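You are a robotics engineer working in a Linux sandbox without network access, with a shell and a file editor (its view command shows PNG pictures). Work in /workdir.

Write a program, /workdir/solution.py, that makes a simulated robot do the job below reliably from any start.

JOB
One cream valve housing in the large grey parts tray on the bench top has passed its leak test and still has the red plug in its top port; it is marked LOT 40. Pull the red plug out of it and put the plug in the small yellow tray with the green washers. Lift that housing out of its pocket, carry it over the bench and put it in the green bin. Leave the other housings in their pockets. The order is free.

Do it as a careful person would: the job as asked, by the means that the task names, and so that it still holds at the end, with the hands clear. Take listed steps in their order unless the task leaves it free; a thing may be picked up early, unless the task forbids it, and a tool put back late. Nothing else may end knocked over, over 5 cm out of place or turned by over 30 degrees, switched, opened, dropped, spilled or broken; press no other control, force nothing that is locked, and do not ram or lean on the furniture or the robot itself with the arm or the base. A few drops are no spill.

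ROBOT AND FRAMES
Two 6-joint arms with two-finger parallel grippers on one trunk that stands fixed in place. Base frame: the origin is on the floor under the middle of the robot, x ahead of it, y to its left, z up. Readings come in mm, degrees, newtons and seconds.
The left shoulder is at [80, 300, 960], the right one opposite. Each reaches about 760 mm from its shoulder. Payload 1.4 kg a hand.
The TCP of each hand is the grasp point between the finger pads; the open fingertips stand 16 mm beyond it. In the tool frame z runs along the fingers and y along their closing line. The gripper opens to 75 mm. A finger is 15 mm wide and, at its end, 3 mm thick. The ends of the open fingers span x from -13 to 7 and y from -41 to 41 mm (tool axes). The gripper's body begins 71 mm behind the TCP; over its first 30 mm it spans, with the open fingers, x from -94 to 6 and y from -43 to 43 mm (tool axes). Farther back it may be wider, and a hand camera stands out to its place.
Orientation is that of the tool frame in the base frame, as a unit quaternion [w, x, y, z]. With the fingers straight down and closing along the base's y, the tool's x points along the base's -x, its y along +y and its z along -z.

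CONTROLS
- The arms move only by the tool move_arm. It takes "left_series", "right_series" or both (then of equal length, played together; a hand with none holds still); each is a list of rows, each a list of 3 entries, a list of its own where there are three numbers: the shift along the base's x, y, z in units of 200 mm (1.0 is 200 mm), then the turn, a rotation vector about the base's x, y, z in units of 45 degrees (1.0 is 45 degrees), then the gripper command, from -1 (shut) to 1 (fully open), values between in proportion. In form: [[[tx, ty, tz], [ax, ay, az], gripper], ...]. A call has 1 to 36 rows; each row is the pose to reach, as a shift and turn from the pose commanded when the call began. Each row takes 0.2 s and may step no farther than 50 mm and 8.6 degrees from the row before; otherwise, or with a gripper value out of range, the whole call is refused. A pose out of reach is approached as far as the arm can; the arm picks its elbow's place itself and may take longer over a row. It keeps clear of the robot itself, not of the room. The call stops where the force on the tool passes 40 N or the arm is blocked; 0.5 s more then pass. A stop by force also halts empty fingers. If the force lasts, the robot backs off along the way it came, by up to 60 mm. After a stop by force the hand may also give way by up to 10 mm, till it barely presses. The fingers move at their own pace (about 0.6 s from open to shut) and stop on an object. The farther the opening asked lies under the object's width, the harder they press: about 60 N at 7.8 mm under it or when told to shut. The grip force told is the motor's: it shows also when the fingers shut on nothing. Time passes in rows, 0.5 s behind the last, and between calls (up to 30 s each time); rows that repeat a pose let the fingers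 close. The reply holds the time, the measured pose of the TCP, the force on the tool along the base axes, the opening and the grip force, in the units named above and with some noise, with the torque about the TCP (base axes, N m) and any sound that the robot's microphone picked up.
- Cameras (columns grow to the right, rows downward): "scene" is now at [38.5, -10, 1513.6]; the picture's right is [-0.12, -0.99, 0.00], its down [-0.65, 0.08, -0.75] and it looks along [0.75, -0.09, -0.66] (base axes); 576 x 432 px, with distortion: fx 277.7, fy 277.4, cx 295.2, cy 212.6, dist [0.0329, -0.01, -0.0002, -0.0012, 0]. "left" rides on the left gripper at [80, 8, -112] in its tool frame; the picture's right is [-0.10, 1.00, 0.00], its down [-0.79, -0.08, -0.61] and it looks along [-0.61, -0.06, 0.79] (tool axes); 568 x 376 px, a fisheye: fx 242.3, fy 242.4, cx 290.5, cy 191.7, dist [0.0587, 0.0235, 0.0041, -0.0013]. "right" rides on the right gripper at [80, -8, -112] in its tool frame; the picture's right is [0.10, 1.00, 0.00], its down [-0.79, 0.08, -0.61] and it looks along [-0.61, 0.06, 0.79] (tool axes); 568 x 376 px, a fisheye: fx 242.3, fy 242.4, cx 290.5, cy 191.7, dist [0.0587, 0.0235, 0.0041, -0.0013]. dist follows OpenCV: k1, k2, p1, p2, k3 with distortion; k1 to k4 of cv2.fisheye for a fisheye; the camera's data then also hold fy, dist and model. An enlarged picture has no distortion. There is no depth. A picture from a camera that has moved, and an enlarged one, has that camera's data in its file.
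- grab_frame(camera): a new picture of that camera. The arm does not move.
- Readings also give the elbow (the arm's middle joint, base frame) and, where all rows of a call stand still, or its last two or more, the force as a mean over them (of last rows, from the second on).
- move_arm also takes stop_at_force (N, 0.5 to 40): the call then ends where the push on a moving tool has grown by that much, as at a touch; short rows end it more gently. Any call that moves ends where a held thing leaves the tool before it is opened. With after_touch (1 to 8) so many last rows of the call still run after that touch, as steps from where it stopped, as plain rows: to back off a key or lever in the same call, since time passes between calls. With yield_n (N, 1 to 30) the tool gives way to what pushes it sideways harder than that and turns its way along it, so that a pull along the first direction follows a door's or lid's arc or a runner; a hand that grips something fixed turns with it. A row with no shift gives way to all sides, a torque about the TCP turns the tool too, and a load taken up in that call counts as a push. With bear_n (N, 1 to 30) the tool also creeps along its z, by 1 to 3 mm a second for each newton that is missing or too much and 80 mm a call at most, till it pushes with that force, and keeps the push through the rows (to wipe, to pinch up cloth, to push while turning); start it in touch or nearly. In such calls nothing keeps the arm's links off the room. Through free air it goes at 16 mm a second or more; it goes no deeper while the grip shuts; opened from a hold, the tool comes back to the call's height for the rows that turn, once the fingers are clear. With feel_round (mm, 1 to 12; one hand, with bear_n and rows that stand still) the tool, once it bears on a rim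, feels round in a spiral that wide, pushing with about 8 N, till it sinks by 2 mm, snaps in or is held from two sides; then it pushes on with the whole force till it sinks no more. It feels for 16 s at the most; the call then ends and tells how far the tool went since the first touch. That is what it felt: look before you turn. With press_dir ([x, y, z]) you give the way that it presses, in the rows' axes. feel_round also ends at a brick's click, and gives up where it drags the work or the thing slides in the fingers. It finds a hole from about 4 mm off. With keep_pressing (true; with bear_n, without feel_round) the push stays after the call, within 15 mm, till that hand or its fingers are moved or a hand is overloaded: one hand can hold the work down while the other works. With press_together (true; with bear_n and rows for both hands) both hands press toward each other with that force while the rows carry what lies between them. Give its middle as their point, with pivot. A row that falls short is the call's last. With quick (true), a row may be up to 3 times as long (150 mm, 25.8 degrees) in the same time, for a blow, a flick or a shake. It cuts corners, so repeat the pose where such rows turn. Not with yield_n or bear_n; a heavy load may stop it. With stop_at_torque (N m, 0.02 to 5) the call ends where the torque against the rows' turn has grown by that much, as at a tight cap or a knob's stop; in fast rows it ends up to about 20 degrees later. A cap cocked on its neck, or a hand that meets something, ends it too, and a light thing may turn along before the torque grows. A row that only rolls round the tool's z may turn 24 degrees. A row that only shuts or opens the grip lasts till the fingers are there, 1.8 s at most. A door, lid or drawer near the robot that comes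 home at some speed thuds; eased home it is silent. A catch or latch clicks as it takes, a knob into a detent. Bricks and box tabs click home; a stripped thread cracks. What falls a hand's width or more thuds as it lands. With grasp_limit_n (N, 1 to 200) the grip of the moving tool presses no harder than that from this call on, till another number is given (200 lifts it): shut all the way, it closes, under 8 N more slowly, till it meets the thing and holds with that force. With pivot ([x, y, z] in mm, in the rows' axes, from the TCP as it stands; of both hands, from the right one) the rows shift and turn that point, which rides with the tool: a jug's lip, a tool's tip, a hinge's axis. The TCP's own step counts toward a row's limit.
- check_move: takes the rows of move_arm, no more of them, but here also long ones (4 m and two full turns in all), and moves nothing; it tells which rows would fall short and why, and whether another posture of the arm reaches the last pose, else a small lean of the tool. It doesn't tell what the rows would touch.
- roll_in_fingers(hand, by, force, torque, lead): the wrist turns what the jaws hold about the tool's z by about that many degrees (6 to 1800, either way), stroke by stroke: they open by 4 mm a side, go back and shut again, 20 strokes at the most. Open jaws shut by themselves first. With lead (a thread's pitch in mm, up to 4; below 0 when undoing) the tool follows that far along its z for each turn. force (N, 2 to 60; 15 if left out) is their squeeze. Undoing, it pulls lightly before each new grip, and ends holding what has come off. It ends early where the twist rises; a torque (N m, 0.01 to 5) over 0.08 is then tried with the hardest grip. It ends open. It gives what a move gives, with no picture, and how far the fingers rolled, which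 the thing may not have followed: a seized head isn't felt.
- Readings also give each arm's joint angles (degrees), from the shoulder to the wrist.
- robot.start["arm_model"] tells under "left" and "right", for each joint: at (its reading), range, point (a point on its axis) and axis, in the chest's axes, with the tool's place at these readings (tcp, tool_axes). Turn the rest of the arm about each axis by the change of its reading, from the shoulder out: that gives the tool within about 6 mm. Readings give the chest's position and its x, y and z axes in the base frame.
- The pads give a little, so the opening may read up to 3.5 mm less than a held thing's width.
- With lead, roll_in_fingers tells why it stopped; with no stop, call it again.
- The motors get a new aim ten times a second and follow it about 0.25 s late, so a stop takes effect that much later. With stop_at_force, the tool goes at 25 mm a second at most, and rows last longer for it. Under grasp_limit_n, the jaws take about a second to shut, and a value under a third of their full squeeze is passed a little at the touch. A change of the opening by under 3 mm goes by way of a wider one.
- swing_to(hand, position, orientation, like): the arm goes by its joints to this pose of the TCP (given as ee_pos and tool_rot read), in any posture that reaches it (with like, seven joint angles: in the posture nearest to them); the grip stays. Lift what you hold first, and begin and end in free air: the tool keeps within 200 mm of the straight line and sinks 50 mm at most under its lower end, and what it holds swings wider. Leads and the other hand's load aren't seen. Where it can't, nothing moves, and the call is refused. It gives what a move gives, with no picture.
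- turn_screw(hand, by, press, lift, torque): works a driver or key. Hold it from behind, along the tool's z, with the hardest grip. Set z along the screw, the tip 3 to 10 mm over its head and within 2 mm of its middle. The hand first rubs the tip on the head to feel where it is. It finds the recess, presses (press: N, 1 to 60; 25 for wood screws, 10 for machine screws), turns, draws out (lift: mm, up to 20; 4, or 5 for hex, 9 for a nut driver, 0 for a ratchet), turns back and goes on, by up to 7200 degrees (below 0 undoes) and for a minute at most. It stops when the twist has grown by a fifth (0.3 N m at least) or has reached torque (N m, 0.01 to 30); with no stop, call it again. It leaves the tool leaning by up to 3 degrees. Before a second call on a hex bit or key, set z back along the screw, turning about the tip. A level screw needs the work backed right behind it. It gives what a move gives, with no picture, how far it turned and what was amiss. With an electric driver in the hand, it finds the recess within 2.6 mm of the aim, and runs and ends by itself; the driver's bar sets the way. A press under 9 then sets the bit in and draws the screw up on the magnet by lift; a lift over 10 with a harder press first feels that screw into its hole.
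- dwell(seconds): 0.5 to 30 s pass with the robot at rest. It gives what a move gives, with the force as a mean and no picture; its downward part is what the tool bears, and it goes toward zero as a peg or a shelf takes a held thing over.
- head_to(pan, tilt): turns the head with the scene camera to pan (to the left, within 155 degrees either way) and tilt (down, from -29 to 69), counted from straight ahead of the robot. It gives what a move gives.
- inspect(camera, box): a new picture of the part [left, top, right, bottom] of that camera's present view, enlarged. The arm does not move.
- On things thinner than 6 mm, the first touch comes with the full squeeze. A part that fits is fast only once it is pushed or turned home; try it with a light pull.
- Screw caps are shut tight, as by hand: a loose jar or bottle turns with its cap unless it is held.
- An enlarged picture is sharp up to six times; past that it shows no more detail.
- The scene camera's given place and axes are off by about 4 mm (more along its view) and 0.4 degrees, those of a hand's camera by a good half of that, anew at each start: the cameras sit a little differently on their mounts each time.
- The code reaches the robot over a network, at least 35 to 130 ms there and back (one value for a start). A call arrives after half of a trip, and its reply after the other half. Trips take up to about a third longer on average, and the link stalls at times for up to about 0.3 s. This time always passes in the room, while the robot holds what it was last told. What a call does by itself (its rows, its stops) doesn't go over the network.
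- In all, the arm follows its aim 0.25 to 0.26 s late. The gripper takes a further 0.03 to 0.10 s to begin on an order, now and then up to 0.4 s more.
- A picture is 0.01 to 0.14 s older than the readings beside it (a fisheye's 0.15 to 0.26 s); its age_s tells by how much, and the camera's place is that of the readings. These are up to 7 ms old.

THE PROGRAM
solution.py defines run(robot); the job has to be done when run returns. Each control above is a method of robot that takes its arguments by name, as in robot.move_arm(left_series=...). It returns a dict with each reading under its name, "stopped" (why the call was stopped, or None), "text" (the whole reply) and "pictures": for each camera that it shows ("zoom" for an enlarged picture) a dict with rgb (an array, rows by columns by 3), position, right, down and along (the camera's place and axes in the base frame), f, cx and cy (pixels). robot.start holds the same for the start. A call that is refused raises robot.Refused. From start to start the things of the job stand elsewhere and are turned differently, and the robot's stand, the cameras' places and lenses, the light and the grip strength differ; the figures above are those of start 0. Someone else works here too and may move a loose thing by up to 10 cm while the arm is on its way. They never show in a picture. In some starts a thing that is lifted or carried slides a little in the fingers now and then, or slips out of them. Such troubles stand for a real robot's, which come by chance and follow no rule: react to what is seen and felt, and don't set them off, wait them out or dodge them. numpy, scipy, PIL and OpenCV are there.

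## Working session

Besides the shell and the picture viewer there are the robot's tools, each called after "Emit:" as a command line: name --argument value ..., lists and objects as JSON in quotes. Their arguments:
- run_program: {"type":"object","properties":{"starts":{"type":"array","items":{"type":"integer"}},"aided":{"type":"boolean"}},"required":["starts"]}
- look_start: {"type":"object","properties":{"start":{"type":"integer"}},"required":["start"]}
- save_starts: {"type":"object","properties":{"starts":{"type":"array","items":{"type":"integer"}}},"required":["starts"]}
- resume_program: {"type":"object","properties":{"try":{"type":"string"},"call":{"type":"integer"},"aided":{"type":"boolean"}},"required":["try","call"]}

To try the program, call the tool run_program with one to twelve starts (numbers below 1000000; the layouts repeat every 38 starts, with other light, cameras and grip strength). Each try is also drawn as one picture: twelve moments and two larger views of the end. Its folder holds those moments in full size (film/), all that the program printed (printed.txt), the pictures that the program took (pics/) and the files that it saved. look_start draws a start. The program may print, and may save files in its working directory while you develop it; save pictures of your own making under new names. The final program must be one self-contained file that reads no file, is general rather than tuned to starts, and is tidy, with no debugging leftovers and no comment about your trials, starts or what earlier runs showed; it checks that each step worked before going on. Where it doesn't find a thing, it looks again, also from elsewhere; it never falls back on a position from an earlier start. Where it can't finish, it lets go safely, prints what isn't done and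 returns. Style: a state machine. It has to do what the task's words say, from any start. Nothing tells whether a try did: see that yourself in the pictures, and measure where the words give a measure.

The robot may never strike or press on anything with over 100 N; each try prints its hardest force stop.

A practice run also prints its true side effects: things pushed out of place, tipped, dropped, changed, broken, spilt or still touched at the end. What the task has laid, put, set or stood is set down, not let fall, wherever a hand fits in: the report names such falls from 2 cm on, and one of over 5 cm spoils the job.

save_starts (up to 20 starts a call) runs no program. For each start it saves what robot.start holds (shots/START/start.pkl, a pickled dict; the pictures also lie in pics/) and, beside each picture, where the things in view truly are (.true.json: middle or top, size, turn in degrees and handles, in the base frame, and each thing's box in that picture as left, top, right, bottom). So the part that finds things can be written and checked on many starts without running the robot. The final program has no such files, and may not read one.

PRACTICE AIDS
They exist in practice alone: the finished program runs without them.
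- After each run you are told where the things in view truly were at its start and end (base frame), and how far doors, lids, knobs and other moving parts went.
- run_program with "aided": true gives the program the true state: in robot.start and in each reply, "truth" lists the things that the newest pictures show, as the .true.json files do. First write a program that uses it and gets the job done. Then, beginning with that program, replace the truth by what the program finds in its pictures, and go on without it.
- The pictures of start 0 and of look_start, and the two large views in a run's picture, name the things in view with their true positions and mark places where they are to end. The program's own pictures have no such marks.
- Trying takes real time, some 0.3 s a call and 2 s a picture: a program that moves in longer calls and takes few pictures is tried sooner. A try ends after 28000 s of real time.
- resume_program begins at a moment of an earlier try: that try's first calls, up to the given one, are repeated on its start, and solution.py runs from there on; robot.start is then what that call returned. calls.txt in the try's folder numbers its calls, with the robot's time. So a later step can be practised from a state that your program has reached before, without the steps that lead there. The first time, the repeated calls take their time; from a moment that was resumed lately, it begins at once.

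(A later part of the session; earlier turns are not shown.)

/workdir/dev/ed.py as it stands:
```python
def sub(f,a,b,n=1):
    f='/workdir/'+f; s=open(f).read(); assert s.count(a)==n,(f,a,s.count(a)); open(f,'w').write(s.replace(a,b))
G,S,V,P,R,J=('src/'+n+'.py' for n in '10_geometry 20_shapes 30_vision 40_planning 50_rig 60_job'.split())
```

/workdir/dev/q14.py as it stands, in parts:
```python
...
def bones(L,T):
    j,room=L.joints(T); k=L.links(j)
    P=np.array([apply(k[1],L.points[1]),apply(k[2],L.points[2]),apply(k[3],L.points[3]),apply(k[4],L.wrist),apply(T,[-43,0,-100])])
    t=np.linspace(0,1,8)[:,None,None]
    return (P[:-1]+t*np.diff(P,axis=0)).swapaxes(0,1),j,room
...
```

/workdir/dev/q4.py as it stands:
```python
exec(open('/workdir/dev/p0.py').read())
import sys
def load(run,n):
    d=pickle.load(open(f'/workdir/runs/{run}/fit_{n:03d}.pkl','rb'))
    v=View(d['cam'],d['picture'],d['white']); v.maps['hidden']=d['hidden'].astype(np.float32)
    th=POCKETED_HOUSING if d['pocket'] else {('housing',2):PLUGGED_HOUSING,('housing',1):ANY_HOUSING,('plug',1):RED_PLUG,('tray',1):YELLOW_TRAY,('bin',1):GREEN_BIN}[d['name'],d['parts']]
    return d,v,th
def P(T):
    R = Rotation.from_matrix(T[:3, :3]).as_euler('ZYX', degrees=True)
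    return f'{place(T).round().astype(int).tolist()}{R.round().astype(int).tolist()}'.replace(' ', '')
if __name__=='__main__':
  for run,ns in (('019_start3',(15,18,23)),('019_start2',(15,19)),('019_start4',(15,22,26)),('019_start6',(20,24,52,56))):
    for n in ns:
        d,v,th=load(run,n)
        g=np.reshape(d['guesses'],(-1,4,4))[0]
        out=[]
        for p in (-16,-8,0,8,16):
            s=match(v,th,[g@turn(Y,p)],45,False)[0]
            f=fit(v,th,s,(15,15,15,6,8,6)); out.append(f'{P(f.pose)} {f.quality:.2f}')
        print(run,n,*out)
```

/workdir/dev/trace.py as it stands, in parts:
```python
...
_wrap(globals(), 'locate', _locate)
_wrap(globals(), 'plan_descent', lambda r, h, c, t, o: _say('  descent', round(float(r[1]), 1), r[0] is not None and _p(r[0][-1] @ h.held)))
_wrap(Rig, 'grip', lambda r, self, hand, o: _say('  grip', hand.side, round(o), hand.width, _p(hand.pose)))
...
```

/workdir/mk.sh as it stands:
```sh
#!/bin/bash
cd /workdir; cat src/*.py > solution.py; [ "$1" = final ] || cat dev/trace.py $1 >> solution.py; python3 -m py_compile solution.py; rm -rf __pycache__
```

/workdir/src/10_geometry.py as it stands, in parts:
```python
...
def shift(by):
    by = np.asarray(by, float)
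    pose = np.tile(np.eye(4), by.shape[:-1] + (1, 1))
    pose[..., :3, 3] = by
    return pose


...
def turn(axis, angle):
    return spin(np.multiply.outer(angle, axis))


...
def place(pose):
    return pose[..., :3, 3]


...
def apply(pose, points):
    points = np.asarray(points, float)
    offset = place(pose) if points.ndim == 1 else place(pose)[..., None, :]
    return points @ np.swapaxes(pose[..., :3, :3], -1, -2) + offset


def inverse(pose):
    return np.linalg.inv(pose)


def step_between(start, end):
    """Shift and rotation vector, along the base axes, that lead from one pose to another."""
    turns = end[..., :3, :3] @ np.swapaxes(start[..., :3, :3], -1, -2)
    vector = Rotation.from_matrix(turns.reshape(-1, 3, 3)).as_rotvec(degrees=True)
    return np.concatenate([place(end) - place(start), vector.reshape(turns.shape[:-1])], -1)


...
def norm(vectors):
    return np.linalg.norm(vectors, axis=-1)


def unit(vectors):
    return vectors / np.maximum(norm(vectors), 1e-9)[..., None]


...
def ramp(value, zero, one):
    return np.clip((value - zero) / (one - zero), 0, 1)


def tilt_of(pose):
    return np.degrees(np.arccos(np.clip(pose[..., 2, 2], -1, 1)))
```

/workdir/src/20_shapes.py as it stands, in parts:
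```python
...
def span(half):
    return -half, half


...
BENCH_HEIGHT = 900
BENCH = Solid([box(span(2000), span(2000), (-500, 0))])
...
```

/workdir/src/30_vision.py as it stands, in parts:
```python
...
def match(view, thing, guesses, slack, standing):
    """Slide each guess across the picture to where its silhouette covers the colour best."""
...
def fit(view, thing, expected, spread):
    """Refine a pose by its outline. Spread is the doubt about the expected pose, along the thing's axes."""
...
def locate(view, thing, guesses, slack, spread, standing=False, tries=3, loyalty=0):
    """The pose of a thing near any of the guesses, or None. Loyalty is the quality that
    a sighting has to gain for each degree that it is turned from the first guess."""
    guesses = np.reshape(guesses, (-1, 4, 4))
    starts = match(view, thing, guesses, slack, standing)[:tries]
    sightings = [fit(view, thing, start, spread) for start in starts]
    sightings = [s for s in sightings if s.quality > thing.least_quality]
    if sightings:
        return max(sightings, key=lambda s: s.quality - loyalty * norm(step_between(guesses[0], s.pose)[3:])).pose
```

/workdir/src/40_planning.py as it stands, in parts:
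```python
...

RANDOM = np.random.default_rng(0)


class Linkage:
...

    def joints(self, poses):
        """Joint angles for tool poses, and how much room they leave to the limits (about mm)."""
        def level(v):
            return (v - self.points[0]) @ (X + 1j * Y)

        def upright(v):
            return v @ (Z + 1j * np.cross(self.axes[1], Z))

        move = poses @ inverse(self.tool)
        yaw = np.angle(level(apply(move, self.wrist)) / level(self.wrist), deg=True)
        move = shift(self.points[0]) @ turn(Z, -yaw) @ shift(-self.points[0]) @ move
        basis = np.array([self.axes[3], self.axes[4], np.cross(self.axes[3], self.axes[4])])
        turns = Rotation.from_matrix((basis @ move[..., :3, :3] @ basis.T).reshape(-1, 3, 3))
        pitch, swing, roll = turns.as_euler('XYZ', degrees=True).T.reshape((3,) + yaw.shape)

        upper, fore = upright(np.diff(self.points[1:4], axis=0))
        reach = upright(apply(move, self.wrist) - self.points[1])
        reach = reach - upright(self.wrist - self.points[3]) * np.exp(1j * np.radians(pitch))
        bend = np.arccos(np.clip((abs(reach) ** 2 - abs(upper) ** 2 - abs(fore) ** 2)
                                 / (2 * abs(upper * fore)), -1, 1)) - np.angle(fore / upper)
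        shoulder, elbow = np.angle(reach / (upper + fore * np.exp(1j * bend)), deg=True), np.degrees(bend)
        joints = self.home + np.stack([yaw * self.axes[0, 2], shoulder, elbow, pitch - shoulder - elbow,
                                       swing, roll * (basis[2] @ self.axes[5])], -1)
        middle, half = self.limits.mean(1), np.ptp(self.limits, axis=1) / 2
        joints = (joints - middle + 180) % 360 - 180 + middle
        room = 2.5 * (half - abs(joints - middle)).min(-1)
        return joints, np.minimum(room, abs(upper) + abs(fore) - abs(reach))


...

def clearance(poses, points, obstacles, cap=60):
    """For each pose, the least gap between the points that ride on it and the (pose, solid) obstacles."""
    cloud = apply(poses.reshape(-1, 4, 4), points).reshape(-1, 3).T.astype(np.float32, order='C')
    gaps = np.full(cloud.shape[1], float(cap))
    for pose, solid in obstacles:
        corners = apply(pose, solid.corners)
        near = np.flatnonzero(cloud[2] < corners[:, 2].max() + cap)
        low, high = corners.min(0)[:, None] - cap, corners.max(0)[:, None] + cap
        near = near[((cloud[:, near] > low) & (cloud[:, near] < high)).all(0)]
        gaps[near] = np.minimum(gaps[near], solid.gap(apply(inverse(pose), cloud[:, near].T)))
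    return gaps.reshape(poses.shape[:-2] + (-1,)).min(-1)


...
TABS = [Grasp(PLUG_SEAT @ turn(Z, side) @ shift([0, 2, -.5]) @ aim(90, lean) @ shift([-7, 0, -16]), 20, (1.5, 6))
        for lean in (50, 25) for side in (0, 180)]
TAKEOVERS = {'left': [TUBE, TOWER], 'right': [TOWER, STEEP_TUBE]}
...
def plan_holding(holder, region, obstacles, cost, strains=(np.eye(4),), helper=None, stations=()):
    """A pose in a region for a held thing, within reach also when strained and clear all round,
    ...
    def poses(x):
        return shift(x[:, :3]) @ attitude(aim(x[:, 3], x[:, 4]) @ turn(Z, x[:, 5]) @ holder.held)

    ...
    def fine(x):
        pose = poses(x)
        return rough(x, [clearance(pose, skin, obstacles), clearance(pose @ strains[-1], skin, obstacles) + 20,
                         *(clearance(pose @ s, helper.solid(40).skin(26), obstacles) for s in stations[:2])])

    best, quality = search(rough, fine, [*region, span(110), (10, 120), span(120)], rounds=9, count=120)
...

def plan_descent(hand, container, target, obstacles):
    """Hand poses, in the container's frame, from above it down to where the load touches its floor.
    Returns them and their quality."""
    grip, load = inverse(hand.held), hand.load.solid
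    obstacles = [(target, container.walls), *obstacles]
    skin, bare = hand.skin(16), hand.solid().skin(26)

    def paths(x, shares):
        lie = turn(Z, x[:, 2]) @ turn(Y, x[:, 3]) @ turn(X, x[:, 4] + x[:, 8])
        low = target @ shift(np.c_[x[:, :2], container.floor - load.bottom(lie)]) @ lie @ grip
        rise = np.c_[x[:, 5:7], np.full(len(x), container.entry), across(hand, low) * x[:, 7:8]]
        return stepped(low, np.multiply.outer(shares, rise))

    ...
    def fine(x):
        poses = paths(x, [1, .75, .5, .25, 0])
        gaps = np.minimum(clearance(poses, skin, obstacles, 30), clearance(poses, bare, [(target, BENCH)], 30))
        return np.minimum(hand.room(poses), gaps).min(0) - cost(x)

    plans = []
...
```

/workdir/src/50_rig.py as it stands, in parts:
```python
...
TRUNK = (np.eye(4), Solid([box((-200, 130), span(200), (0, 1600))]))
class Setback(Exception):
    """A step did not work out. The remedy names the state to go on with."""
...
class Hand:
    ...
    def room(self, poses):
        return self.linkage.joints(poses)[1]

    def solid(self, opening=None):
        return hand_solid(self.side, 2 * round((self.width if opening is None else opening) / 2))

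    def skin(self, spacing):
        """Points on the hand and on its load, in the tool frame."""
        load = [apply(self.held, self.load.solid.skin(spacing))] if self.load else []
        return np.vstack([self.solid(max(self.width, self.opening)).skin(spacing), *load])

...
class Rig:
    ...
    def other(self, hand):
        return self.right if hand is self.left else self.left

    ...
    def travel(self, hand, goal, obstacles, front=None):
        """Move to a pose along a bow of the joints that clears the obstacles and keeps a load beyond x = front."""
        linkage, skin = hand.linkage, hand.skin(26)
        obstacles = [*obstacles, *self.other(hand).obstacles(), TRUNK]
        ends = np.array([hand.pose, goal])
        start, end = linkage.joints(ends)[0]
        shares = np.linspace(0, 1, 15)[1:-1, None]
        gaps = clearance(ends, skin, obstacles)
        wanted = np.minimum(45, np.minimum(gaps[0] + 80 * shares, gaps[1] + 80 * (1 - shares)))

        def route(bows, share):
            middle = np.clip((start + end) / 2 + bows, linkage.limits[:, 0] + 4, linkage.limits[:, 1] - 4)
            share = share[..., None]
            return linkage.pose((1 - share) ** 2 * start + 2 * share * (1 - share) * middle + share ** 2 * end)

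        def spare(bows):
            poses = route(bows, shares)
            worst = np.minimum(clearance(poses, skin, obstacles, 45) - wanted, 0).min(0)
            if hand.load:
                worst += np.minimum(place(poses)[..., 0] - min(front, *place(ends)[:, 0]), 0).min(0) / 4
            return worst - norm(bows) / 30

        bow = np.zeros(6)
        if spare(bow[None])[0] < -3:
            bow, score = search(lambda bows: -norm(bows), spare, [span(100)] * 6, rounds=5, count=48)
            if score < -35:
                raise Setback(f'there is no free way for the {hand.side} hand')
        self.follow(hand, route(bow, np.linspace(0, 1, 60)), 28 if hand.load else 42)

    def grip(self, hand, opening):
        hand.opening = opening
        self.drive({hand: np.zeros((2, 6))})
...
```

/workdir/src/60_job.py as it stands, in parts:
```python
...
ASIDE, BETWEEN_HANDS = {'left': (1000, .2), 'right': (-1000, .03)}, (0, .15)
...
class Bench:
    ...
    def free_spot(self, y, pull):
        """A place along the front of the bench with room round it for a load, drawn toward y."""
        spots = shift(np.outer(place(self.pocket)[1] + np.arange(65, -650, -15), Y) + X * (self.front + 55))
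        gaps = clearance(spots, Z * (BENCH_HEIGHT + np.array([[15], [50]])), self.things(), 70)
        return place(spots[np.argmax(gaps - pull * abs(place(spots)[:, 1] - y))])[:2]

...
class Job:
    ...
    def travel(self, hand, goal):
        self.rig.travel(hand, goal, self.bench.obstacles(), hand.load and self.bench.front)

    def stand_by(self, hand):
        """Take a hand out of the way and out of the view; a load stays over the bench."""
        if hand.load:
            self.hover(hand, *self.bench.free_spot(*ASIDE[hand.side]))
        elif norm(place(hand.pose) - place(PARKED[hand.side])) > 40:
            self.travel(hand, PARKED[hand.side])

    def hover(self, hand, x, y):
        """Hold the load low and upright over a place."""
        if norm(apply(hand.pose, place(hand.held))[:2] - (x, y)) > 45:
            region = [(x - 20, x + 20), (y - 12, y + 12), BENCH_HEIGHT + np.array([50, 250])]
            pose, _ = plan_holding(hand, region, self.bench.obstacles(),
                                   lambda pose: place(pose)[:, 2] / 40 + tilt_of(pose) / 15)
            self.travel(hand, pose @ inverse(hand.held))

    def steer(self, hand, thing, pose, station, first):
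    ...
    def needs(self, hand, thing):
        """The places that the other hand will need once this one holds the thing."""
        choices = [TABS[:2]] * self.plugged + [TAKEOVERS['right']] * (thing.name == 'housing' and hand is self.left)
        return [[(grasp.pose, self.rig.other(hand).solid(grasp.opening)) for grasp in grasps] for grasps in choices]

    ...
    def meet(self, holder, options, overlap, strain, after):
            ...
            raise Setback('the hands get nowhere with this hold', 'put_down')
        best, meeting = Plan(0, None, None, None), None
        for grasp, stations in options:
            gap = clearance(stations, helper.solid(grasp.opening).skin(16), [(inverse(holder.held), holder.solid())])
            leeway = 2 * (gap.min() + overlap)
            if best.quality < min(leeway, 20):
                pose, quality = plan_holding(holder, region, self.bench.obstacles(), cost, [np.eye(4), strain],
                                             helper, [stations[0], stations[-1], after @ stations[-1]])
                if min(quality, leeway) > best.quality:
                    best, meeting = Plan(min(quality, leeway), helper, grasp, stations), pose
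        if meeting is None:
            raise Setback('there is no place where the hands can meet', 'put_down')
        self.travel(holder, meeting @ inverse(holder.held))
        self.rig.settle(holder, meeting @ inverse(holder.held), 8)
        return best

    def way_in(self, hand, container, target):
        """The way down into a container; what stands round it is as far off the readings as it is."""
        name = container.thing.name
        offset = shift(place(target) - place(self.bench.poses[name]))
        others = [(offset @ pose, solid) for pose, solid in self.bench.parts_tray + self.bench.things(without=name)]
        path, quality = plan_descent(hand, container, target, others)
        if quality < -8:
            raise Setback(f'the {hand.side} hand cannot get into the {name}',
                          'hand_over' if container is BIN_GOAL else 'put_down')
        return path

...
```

```bash
cd /workdir && for s in 023_start28 023_start30 023_start33 025_start5; do echo $s; grep -E "see left housing|held left|grip left 0" runs/$s/trace.txt | sed -E 's/\[0\.[^]]*\] //' | cut -c1-140 | head -9; done; grep -E -A1 "^16[24] .*see right" runs/025_start4/trace.txt | cut -c1-170;  grep -E "^1[45][0-9] .*see right hou" runs/025_start4/trace.txt | tail -1| cut -c1-170
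```

```text
023_start28
 15   12.9   see left housing OK [519,165,948][2,4,1] 0.8 d [1, 7, -13, 1, 3, 2] ([526.0, 163.0, 960.0], 0.0, 0)
 19   16.7   see left housing OK [521,162,947][-1,5,0] 0.76 d [2, -3, 0, 0, 1, -3] ([526.0, 163.0, 960.0], 0.0, 0)
 29   26.3   grip left 0 37.6 [468,165,968][178,63,179]
 32   29.3   see left housing OK [513,166,1019][-1,6,1] 0.66 d [-4, 1, 5, 0, -1, 0] ([523.0, 163.0, 1025.0], 0.0, 3)
 32   29.3   held left [-49,-1,13][179,67,179] 37.6
 34   30.6   see left housing OK [513,166,1019][-1,6,1] 0.67 d [-1, 0, 0, 0, 0, 0] ([523.0, 163.0, 1025.0], 0.0, 3)
 34   30.6   held left [-49,-1,13][179,67,179] 37.6
 99   90.8   see left housing OK [497,204,1038][-28,19,30] 0.78 d [5, -5, -5, -1, 0, 0] ([500.0, 199.0, 1047.0], -28.0, 34)
 99   90.8   held left [-57,2,14][178,67,178] 37.5
023_start30
 16   15.3   see left housing OK [568,162,957][1,2,1] 0.75 d [-2, -4, -9, 1, 2, 1] ([576.0, 163.0, 960.0], 0.0, 0)
 20   19.5   see left housing OK [570,161,956][-2,3,1] 0.75 d [2, -1, -1, 0, 2, -3] ([576.0, 163.0, 960.0], 0.0, 0)
 30   30.2   grip left 0 37.5 [516,164,972][175,64,177]
 33   33.4   see left housing OK [558,165,1022][-2,5,2] 0.62 d [-5, 3, 8, 0, -1, 0] ([571.0, 164.0, 1021.0], 0.0, 3)
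 33   33.4   held left [-48,-3,10][179,67,179] 37.5
 35   34.8   see left housing OK [557,166,1023][-3,5,1] 0.66 d [-2, 0, 1, 0, 0, 0] ([571.0, 164.0, 1021.0], 0.0, 3)
 35   34.8   held left [-46,-3,10][179,66,178] 37.5
104  108.8   see left housing OK [545,218,1013][22,1,1] 0.88 d [11, 2, -2, 0, 0, 1] ([547.0, 220.0, 1013.0], 23.0, 2)
104  108.8   held left [-57,0,12][179,66,179] 37.3
023_start33
 15   11.9   see left housing OK [523,171,935][1,6,3] 0.79 d [-1, 5, -28, 3, 6, 1] ([526.0, 163.0, 960.0], 0.0, 0)
 19   15.8   see left housing OK [527,166,936][-2,7,2] 0.73 d [4, -4, 1, 0, 1, -3] ([526.0, 163.0, 960.0], 0.0, 0)
 21   19.1   grip left 0 37.9 [475,167,960][174,61,175]
 24   22.1   see left housing OK [522,171,1001][-2,9,3] 0.65 d [-1, 2, 4, -1, 0, 0] ([523.0, 164.0, 1019.0], 0.0, 3)
 24   22.1   held left [-52,-2,14][179,68,179] 37.9
 26   23.4   see left housing OK [527,168,999][-1,8,2] 0.79 d [6, -3, -2, -1, 0, 0] ([523.0, 164.0, 1019.0], 0.0, 3)
 26   23.4   held left [-58,0,15][177,67,177] 37.9
 97   89.2   see left housing OK [512,226,1019][16,1,2] 0.81 d [0, 0, 0, -1, 0, 0] ([505.0, 223.0, 1039.0], 17.0, 4)
 97   89.2   held left [-57,0,15][175,67,176] 37.4
025_start5
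 15   13.9   see left housing OK [574,215,957][1,2,1] 0.82 d [1, 6, -4, 1, 2, 2] ([576.0, 213.0, 960.0], 0.0, 0)
 19   17.9   see left housing OK [575,219,958][4,2,1] 0.76 d [2, 3, 1, 0, 0, 2] ([576.0, 213.0, 960.0], 0.0, 0)
 22   22.1   grip left 0 37.4 [525,214,979][-178,67,178]
 25   25.2   see left housing OK [570,218,1012][3,5,2] 0.75 d [-4, 0, -3, 0, 0, 0] ([569.0, 215.0, 1013.0], 1.0, 4)
 25   25.2   held left [-51,-1,21][180,68,-180] 37.6
 27   26.7   see left housing OK [571,219,1013][4,5,2] 0.81 d [0, 0, 0, 0, 0, 0] ([569.0, 215.0, 1014.0], 1.0, 4)
 27   26.7   held left [-51,0,20][-180,69,-179] 37.6
 42   46.4   see left housing OK [593,279,945][-11,1,-91] 0.88 d [5, 4, -4, 1, 0, -1] ([591.0, 278.0, 947.0], -11.0, 93)
 45   49.4   see left housing OK [593,277,945][-11,1,-91] 0.86 d [0, -2, 0, 0, 0, 0] ([591.0, 278.0, 947.0], -11.0, 93)
162  172.8   see right housing FAIL [524,-23,1064][-139,0,-1] [0.5, 0.58, 0.58, 0.43] 0.58 d [1, -2, -5, -8, 9, 0] ([522.0, -23.0, 1059.0], -136.0, 11)
164  174.2   see right housing FAIL [520,-24,1056][-138,-12,-2] [0.54, 0.57, 0.57, 0.46] 0.57 d [-3, -3, -12, -15, 18, 1] ([522.0, -23.0, 1059.0], -136.0, 11)
166  175.6   see right housing OK [526,-21,1055][-140,9,1] [0.64, 0.62, 0.34, 0.51] 0.64 d [3, 0, -14, -4, 1, -2] ([522.0, -23.0, 1059.0], -136.0, 11)
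148  154.8   see right housing OK [527,-20,1071][-139,12,-1] [0.73, 0.73, 0.6, 0.69] 0.73 d [0, -3, -1, -1, 1, 0] ([524.0, -22.0, 1061.0], -136.0, 11)
```

```bash
cd /workdir && cat > dev/q17.py <<'EOF'
__name__='x'
exec(open('/workdir/dev/q4.py').read())
for run,n in (('023_start28',32),('023_start28',34),('023_start30',33),('023_start30',35),('023_start33',24),('025_start5',25),('025_start36',203),('025_start4',162),('025_start4',166),('025_start37',0)):
    try: d,v,th=load(run,n)
    except: continue
    G=np.reshape(d['guesses'],(-1,4,4)); g=G[0]
    ray=unit(place(g)-place(v.pose))
    out=[]
    def show(tag,s): out.append(f"{tag} {s.quality:.2f} {step_between(np.eye(4),inverse(g)@s.pose).round().astype(int)[[0,2,4]].tolist()}")
    for sp in ((6,6,6,1,2,1),(6,6,6,2,5,2)):
        show('raw',fit(v,th,g,sp))
        for k in (-12,-6,0,6,12):
            show(k,fit(v,th,match(v,th,[shift(k*ray)@g],12,False)[0],sp))
        print(run[-7:],n,' | '.join(out)); out=[]
EOF
python3 dev/q17.py
```

```text
start28 32 raw 0.76 [4, 3, -1] | -12 0.65 [-9, 6, -1] | -6 0.66 [-7, 5, -1] | 0 0.66 [-4, 5, -1] | 6 0.77 [5, 3, 0] | 12 0.77 [5, 3, 0]
start28 32 raw 0.82 [3, 3, -1] | -12 0.66 [-9, 5, -1] | -6 0.66 [-7, 5, -1] | 0 0.71 [-1, 4, -1] | 6 0.75 [4, 3, 0] | 12 0.75 [5, 3, 0]
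start28 34 raw 0.69 [-1, 0, 0] | -12 0.63 [-11, 2, 0] | -6 0.65 [-3, 1, 0] | 0 0.67 [-1, 0, 0] | 6 0.81 [8, -1, 0] | 12 0.78 [9, -1, 0]
start28 34 raw 0.69 [-1, 0, 0] | -12 0.70 [-9, 2, 0] | -6 0.69 [-3, 1, 0] | 0 0.66 [-1, 0, 0] | 6 0.82 [8, -1, 0] | 12 0.75 [9, -1, 0]
start30 33 raw 0.82 [5, 6, -1] | -12 0.65 [-11, 9, -1] | -6 0.66 [-8, 8, -1] | 0 0.62 [-6, 8, -1] | 6 0.80 [5, 6, -1] | 12 0.80 [6, 6, -1]
start30 33 raw 0.84 [4, 6, -2] | -12 0.66 [-10, 8, -2] | -6 0.68 [-8, 8, -2] | 0 0.64 [-4, 7, -2] | 6 0.80 [5, 6, -1] | 12 0.81 [6, 6, -1]
start30 35 raw 0.66 [-2, 1, 0] | -12 0.65 [-11, 3, 0] | -6 0.65 [-3, 1, 0] | 0 0.66 [-2, 1, 0] | 6 0.80 [10, -1, 0] | 12 0.81 [10, -1, 0]
start30 35 raw 0.64 [-2, 1, 0] | -12 0.66 [-11, 2, -1] | -6 0.68 [-4, 1, -1] | 0 0.64 [-2, 1, 0] | 6 0.84 [9, -1, -1] | 12 0.80 [11, -1, 0]
start33 24 raw 0.76 [4, 3, 0] | -12 0.62 [-9, 5, 0] | -6 0.63 [-6, 4, 0] | 0 0.65 [-2, 4, 0] | 6 0.74 [5, 3, 0] | 12 0.76 [6, 3, 0]
start33 24 raw 0.81 [4, 3, -1] | -12 0.63 [-8, 5, 0] | -6 0.63 [-6, 4, 0] | 0 0.66 [-1, 4, -1] | 6 0.77 [5, 3, 0] | 12 0.75 [5, 3, 0]
_start5 25 raw 0.74 [-4, -4, 0] | -12 0.78 [-4, -5, 1] | -6 0.76 [-4, -4, 1] | 0 0.75 [-4, -4, 0] | 6 0.76 [-4, -5, 1] | 12 0.55 [10, -7, 0]
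_start5 25 raw 0.79 [-4, 0, -3] | -12 0.84 [-4, -6, 2] | -6 0.83 [-4, -6, 2] | 0 0.83 [-4, -6, 2] | 6 0.82 [-4, -6, 2] | 12 0.57 [9, -7, 1]
start36 203 raw 0.72 [1, -6, 2] | -12 0.55 [10, -13, 1] | -6 0.55 [7, -15, 0] | 0 0.52 [5, -15, 0] | 6 0.70 [0, -7, 2] | 12 0.63 [-3, -11, 0]
start36 203 raw 0.71 [0, -7, 3] | -12 0.59 [11, -8, 6] | -6 0.56 [5, -14, 3] | 0 0.59 [4, -18, -3] | 6 0.71 [-1, -8, 3] | 12 0.63 [-4, -14, -3]
_start4 162 raw 0.75 [-2, 0, 0] | -12 0.56 [3, 0, 1] | -6 0.68 [0, 0, 1] | 0 0.50 [0, -11, 0] | 6 0.50 [-2, -14, 0] | 12 0.72 [-4, -2, 1]
_start4 162 raw 0.74 [-2, 0, 1] | -12 0.67 [5, -3, 4] | -6 0.67 [3, -3, 5] | 0 0.55 [-1, -12, -2] | 6 0.57 [-2, -14, -2] | 12 0.65 [-8, -10, -4]
_start4 166 raw 0.69 [-2, -1, 0] | -12 0.47 [4, -1, 1] | -6 0.52 [3, -5, 2] | 0 0.53 [1, -12, 0] | 6 0.51 [-2, -16, -1] | 12 0.67 [-4, -3, 1]
_start4 166 raw 0.71 [-2, -1, 1] | -12 0.62 [7, -3, 4] | -6 0.60 [3, -6, 6] | 0 0.58 [0, -13, -3] | 6 0.62 [0, -15, -3] | 12 0.66 [-8, -11, -5]
```

```bash
cd /workdir && cat > /tmp/e5.py <<'EOF'
exec(open('/workdir/dev/ed.py').read())
sub(V,"starts = match(view, thing, guesses, slack, standing)[:tries]","starts = [*match(view, thing, guesses, slack, standing)[:tries], guesses[0]]")
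sub(J,"""        guesses = np.reshape(guesses, (-1, 4, 4))
        for more in""","""        guesses = np.reshape(guesses, (-1, 4, 4))
        ray = unit(place(guesses[0]) - place(hand.pose @ hand.mount))
        guesses = np.concatenate([guesses, shift(np.outer(span(8), ray)) @ guesses[0]])
        for more in""")
sub(P,"""    def joints(self, poses):""",'''    def bones(self, poses):
        """Points from the elbow to the wrist, for these tool poses."""
        links = self.links(self.joints(poses)[0])
        forearm = apply(links[2], np.linspace(self.points[2], self.points[3], 6))
        return np.concatenate([forearm, apply(links[4], self.wrist[None])], -2)

    def joints(self, poses):''')
sub(P,"def clearance(poses",'''def elbow_room(hand, poses, other, other_poses):
    """How far the two arms are from getting in each other's way, on the scale of the other gaps."""
    one, two = hand.linkage.bones(poses), other.linkage.bones(other_poses)
    return 2.5 * (norm(one[..., None, :] - two[..., None, :, :]).min((-1, -2)) - ARM_WIDTH)


def clearance(poses''')
sub(P,"RANDOM = np.random.default_rng(0)\n","RANDOM = np.random.default_rng(0)\nARM_WIDTH = 165\n")
sub(P,"""                         *(clearance(pose @ s, helper.solid(40).skin(26), obstacles) for s in stations[:2])])
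""","""                         *(clearance(pose @ s, helper.solid(40).skin(26), obstacles) for s in stations[:2]),
                         *(elbow_room(holder, pose @ grip, helper, pose @ s) for s in stations[:2])])
""")
sub(P,"def plan_descent(hand, container, target, obstacles):","def plan_descent(hand, other, container, target, obstacles):")
sub(P,"obstacles = [(target, container.walls), *obstacles]","obstacles = [(target, container.walls), *obstacles, *other.obstacles()]")
sub(P,"""        gaps = np.minimum(clearance(poses, skin, obstacles, 30), clearance(poses, bare, [(target, BENCH)], 30))
        return np.minimum(hand.room(poses), gaps).min(0) - cost(x)
""","""        return np.min([clearance(poses, skin, obstacles, 30), clearance(poses, bare, [(target, BENCH)], 30),
                       elbow_room(hand, poses, other, other.pose), hand.room(poses)], axis=(0, 1)) - cost(x)
""")
sub(J,"plan_descent(hand, container, target, others)","plan_descent(hand, self.rig.other(hand), container, target, others)")
sub(R,"""        linkage, skin = hand.linkage, hand.skin(26)
        obstacles = [*obstacles, *self.other(hand).obstacles(), TRUNK]
        ends = np.array([hand.pose, goal])
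        start, end = linkage.joints(ends)[0]
        shares = np.linspace(0, 1, 15)[1:-1, None]
        gaps = clearance(ends, skin, obstacles)
        wanted = np.minimum(45, np.minimum(gaps[0] + 80 * shares, gaps[1] + 80 * (1 - shares)))

        def route""","""        linkage, skin, other = hand.linkage, hand.skin(26), self.other(hand)
        obstacles = [*obstacles, *other.obstacles(), TRUNK]

        def gaps(poses):
            return np.minimum(clearance(poses, skin, obstacles, 45), elbow_room(hand, poses, other, other.pose))

        ends = np.array([hand.pose, goal])
        (start, end), (first_gap, last_gap) = linkage.joints(ends)[0], gaps(ends)
        shares = np.linspace(0, 1, 15)[1:-1, None]
        wanted = np.minimum(45, np.minimum(first_gap + 80 * shares, last_gap + 80 * (1 - shares)))

        def route""")
sub(R,"np.minimum(clearance(poses, skin, obstacles, 45) - wanted, 0)","np.minimum(gaps(poses) - wanted, 0)")
sub(R,"""28 if hand.load else 42)
""","""28 if hand.load else 42)
        if norm(place(hand.pose) - place(goal)) > 45:
            raise Setback(f'the {hand.side} hand did not get through')
""")
sub(J,'''        """Hold the load low and upright over a place."""
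        if norm(apply(hand.pose, place(hand.held))[:2] - (x, y)) > 45:
            region = [(x - 20, x + 20), (y - 12, y + 12), BENCH_HEIGHT + np.array([50, 250])]
            pose, _ = plan_holding(hand, region, self.bench.obstacles(),
                                   lambda pose: place(pose)[:, 2] / 40 + tilt_of(pose) / 15)
            self.travel(hand, pose @ inverse(hand.held))
''','''        """Hold the load low and upright over a place, with the wrist on its own side
        and, while the plug is in, the tube toward the left hand."""
        def cost(pose):
            wrist = apply(pose @ inverse(hand.held), -200 * Z)[:, 1] * (1 if hand is self.left else -1)
            facing = 1 - pose[:, :3, 0] @ turn(Z, -25)[:3, 0]
            return place(pose)[:, 2] / 40 + tilt_of(pose) / 15 + 3 * ramp(wrist, 250, 0) + 8 * facing * self.plugged

        region = [(x - 20, x + 20), (y - 12, y + 12), BENCH_HEIGHT + np.array([50, 250])]
        self.travel(hand, plan_holding(hand, region, self.bench.obstacles(), cost)[0] @ inverse(hand.held))
''')
sub(J,'''        if hand.load:
            self.hover(hand, *self.bench.free_spot(*ASIDE[hand.side]))
        elif norm''','''        if hand.load:
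            spot = self.bench.free_spot(*ASIDE[hand.side])
            if norm(place(hand.pose @ hand.held)[:2] - spot) > 45:
                self.hover(hand, *spot)
        elif norm''')
sub(J,"""        choices = [TABS[:2]] * self.plugged + [TAKEOVERS['right']] * (thing.name == 'housing' and hand is self.left)
""","""        tab = TABS[0 if hand is self.left else 1]
        choices = [[tab]] * self.plugged + [TAKEOVERS['right']] * (thing.name == 'housing' and hand is self.left)
""")
sub(J,"if min(quality, leeway) > best.quality:","if quality > 10 and min(quality, leeway) > best.quality:")
sub('dev/trace.py',"lambda r, h, c, t, o:","lambda r, h, *a:")
EOF
python3 /tmp/e5.py && python3 dev/mkdrop.py 6:pull_plug:left:after:1 36:pull_plug:left:mid:1 9:pull_plug:left:mid:1 10:pull_plug:left:after:1 11:pull_plug:left:mid:1 12:pull_plug:left:after:1 13:stow_plug:left:mid:1 14:hand_over:left:mid:1 15:stow_housing:right:mid:1 16:stow_plug:right:mid:1 && ./mk.sh dev/drop.py
```

```text
(no output)
```

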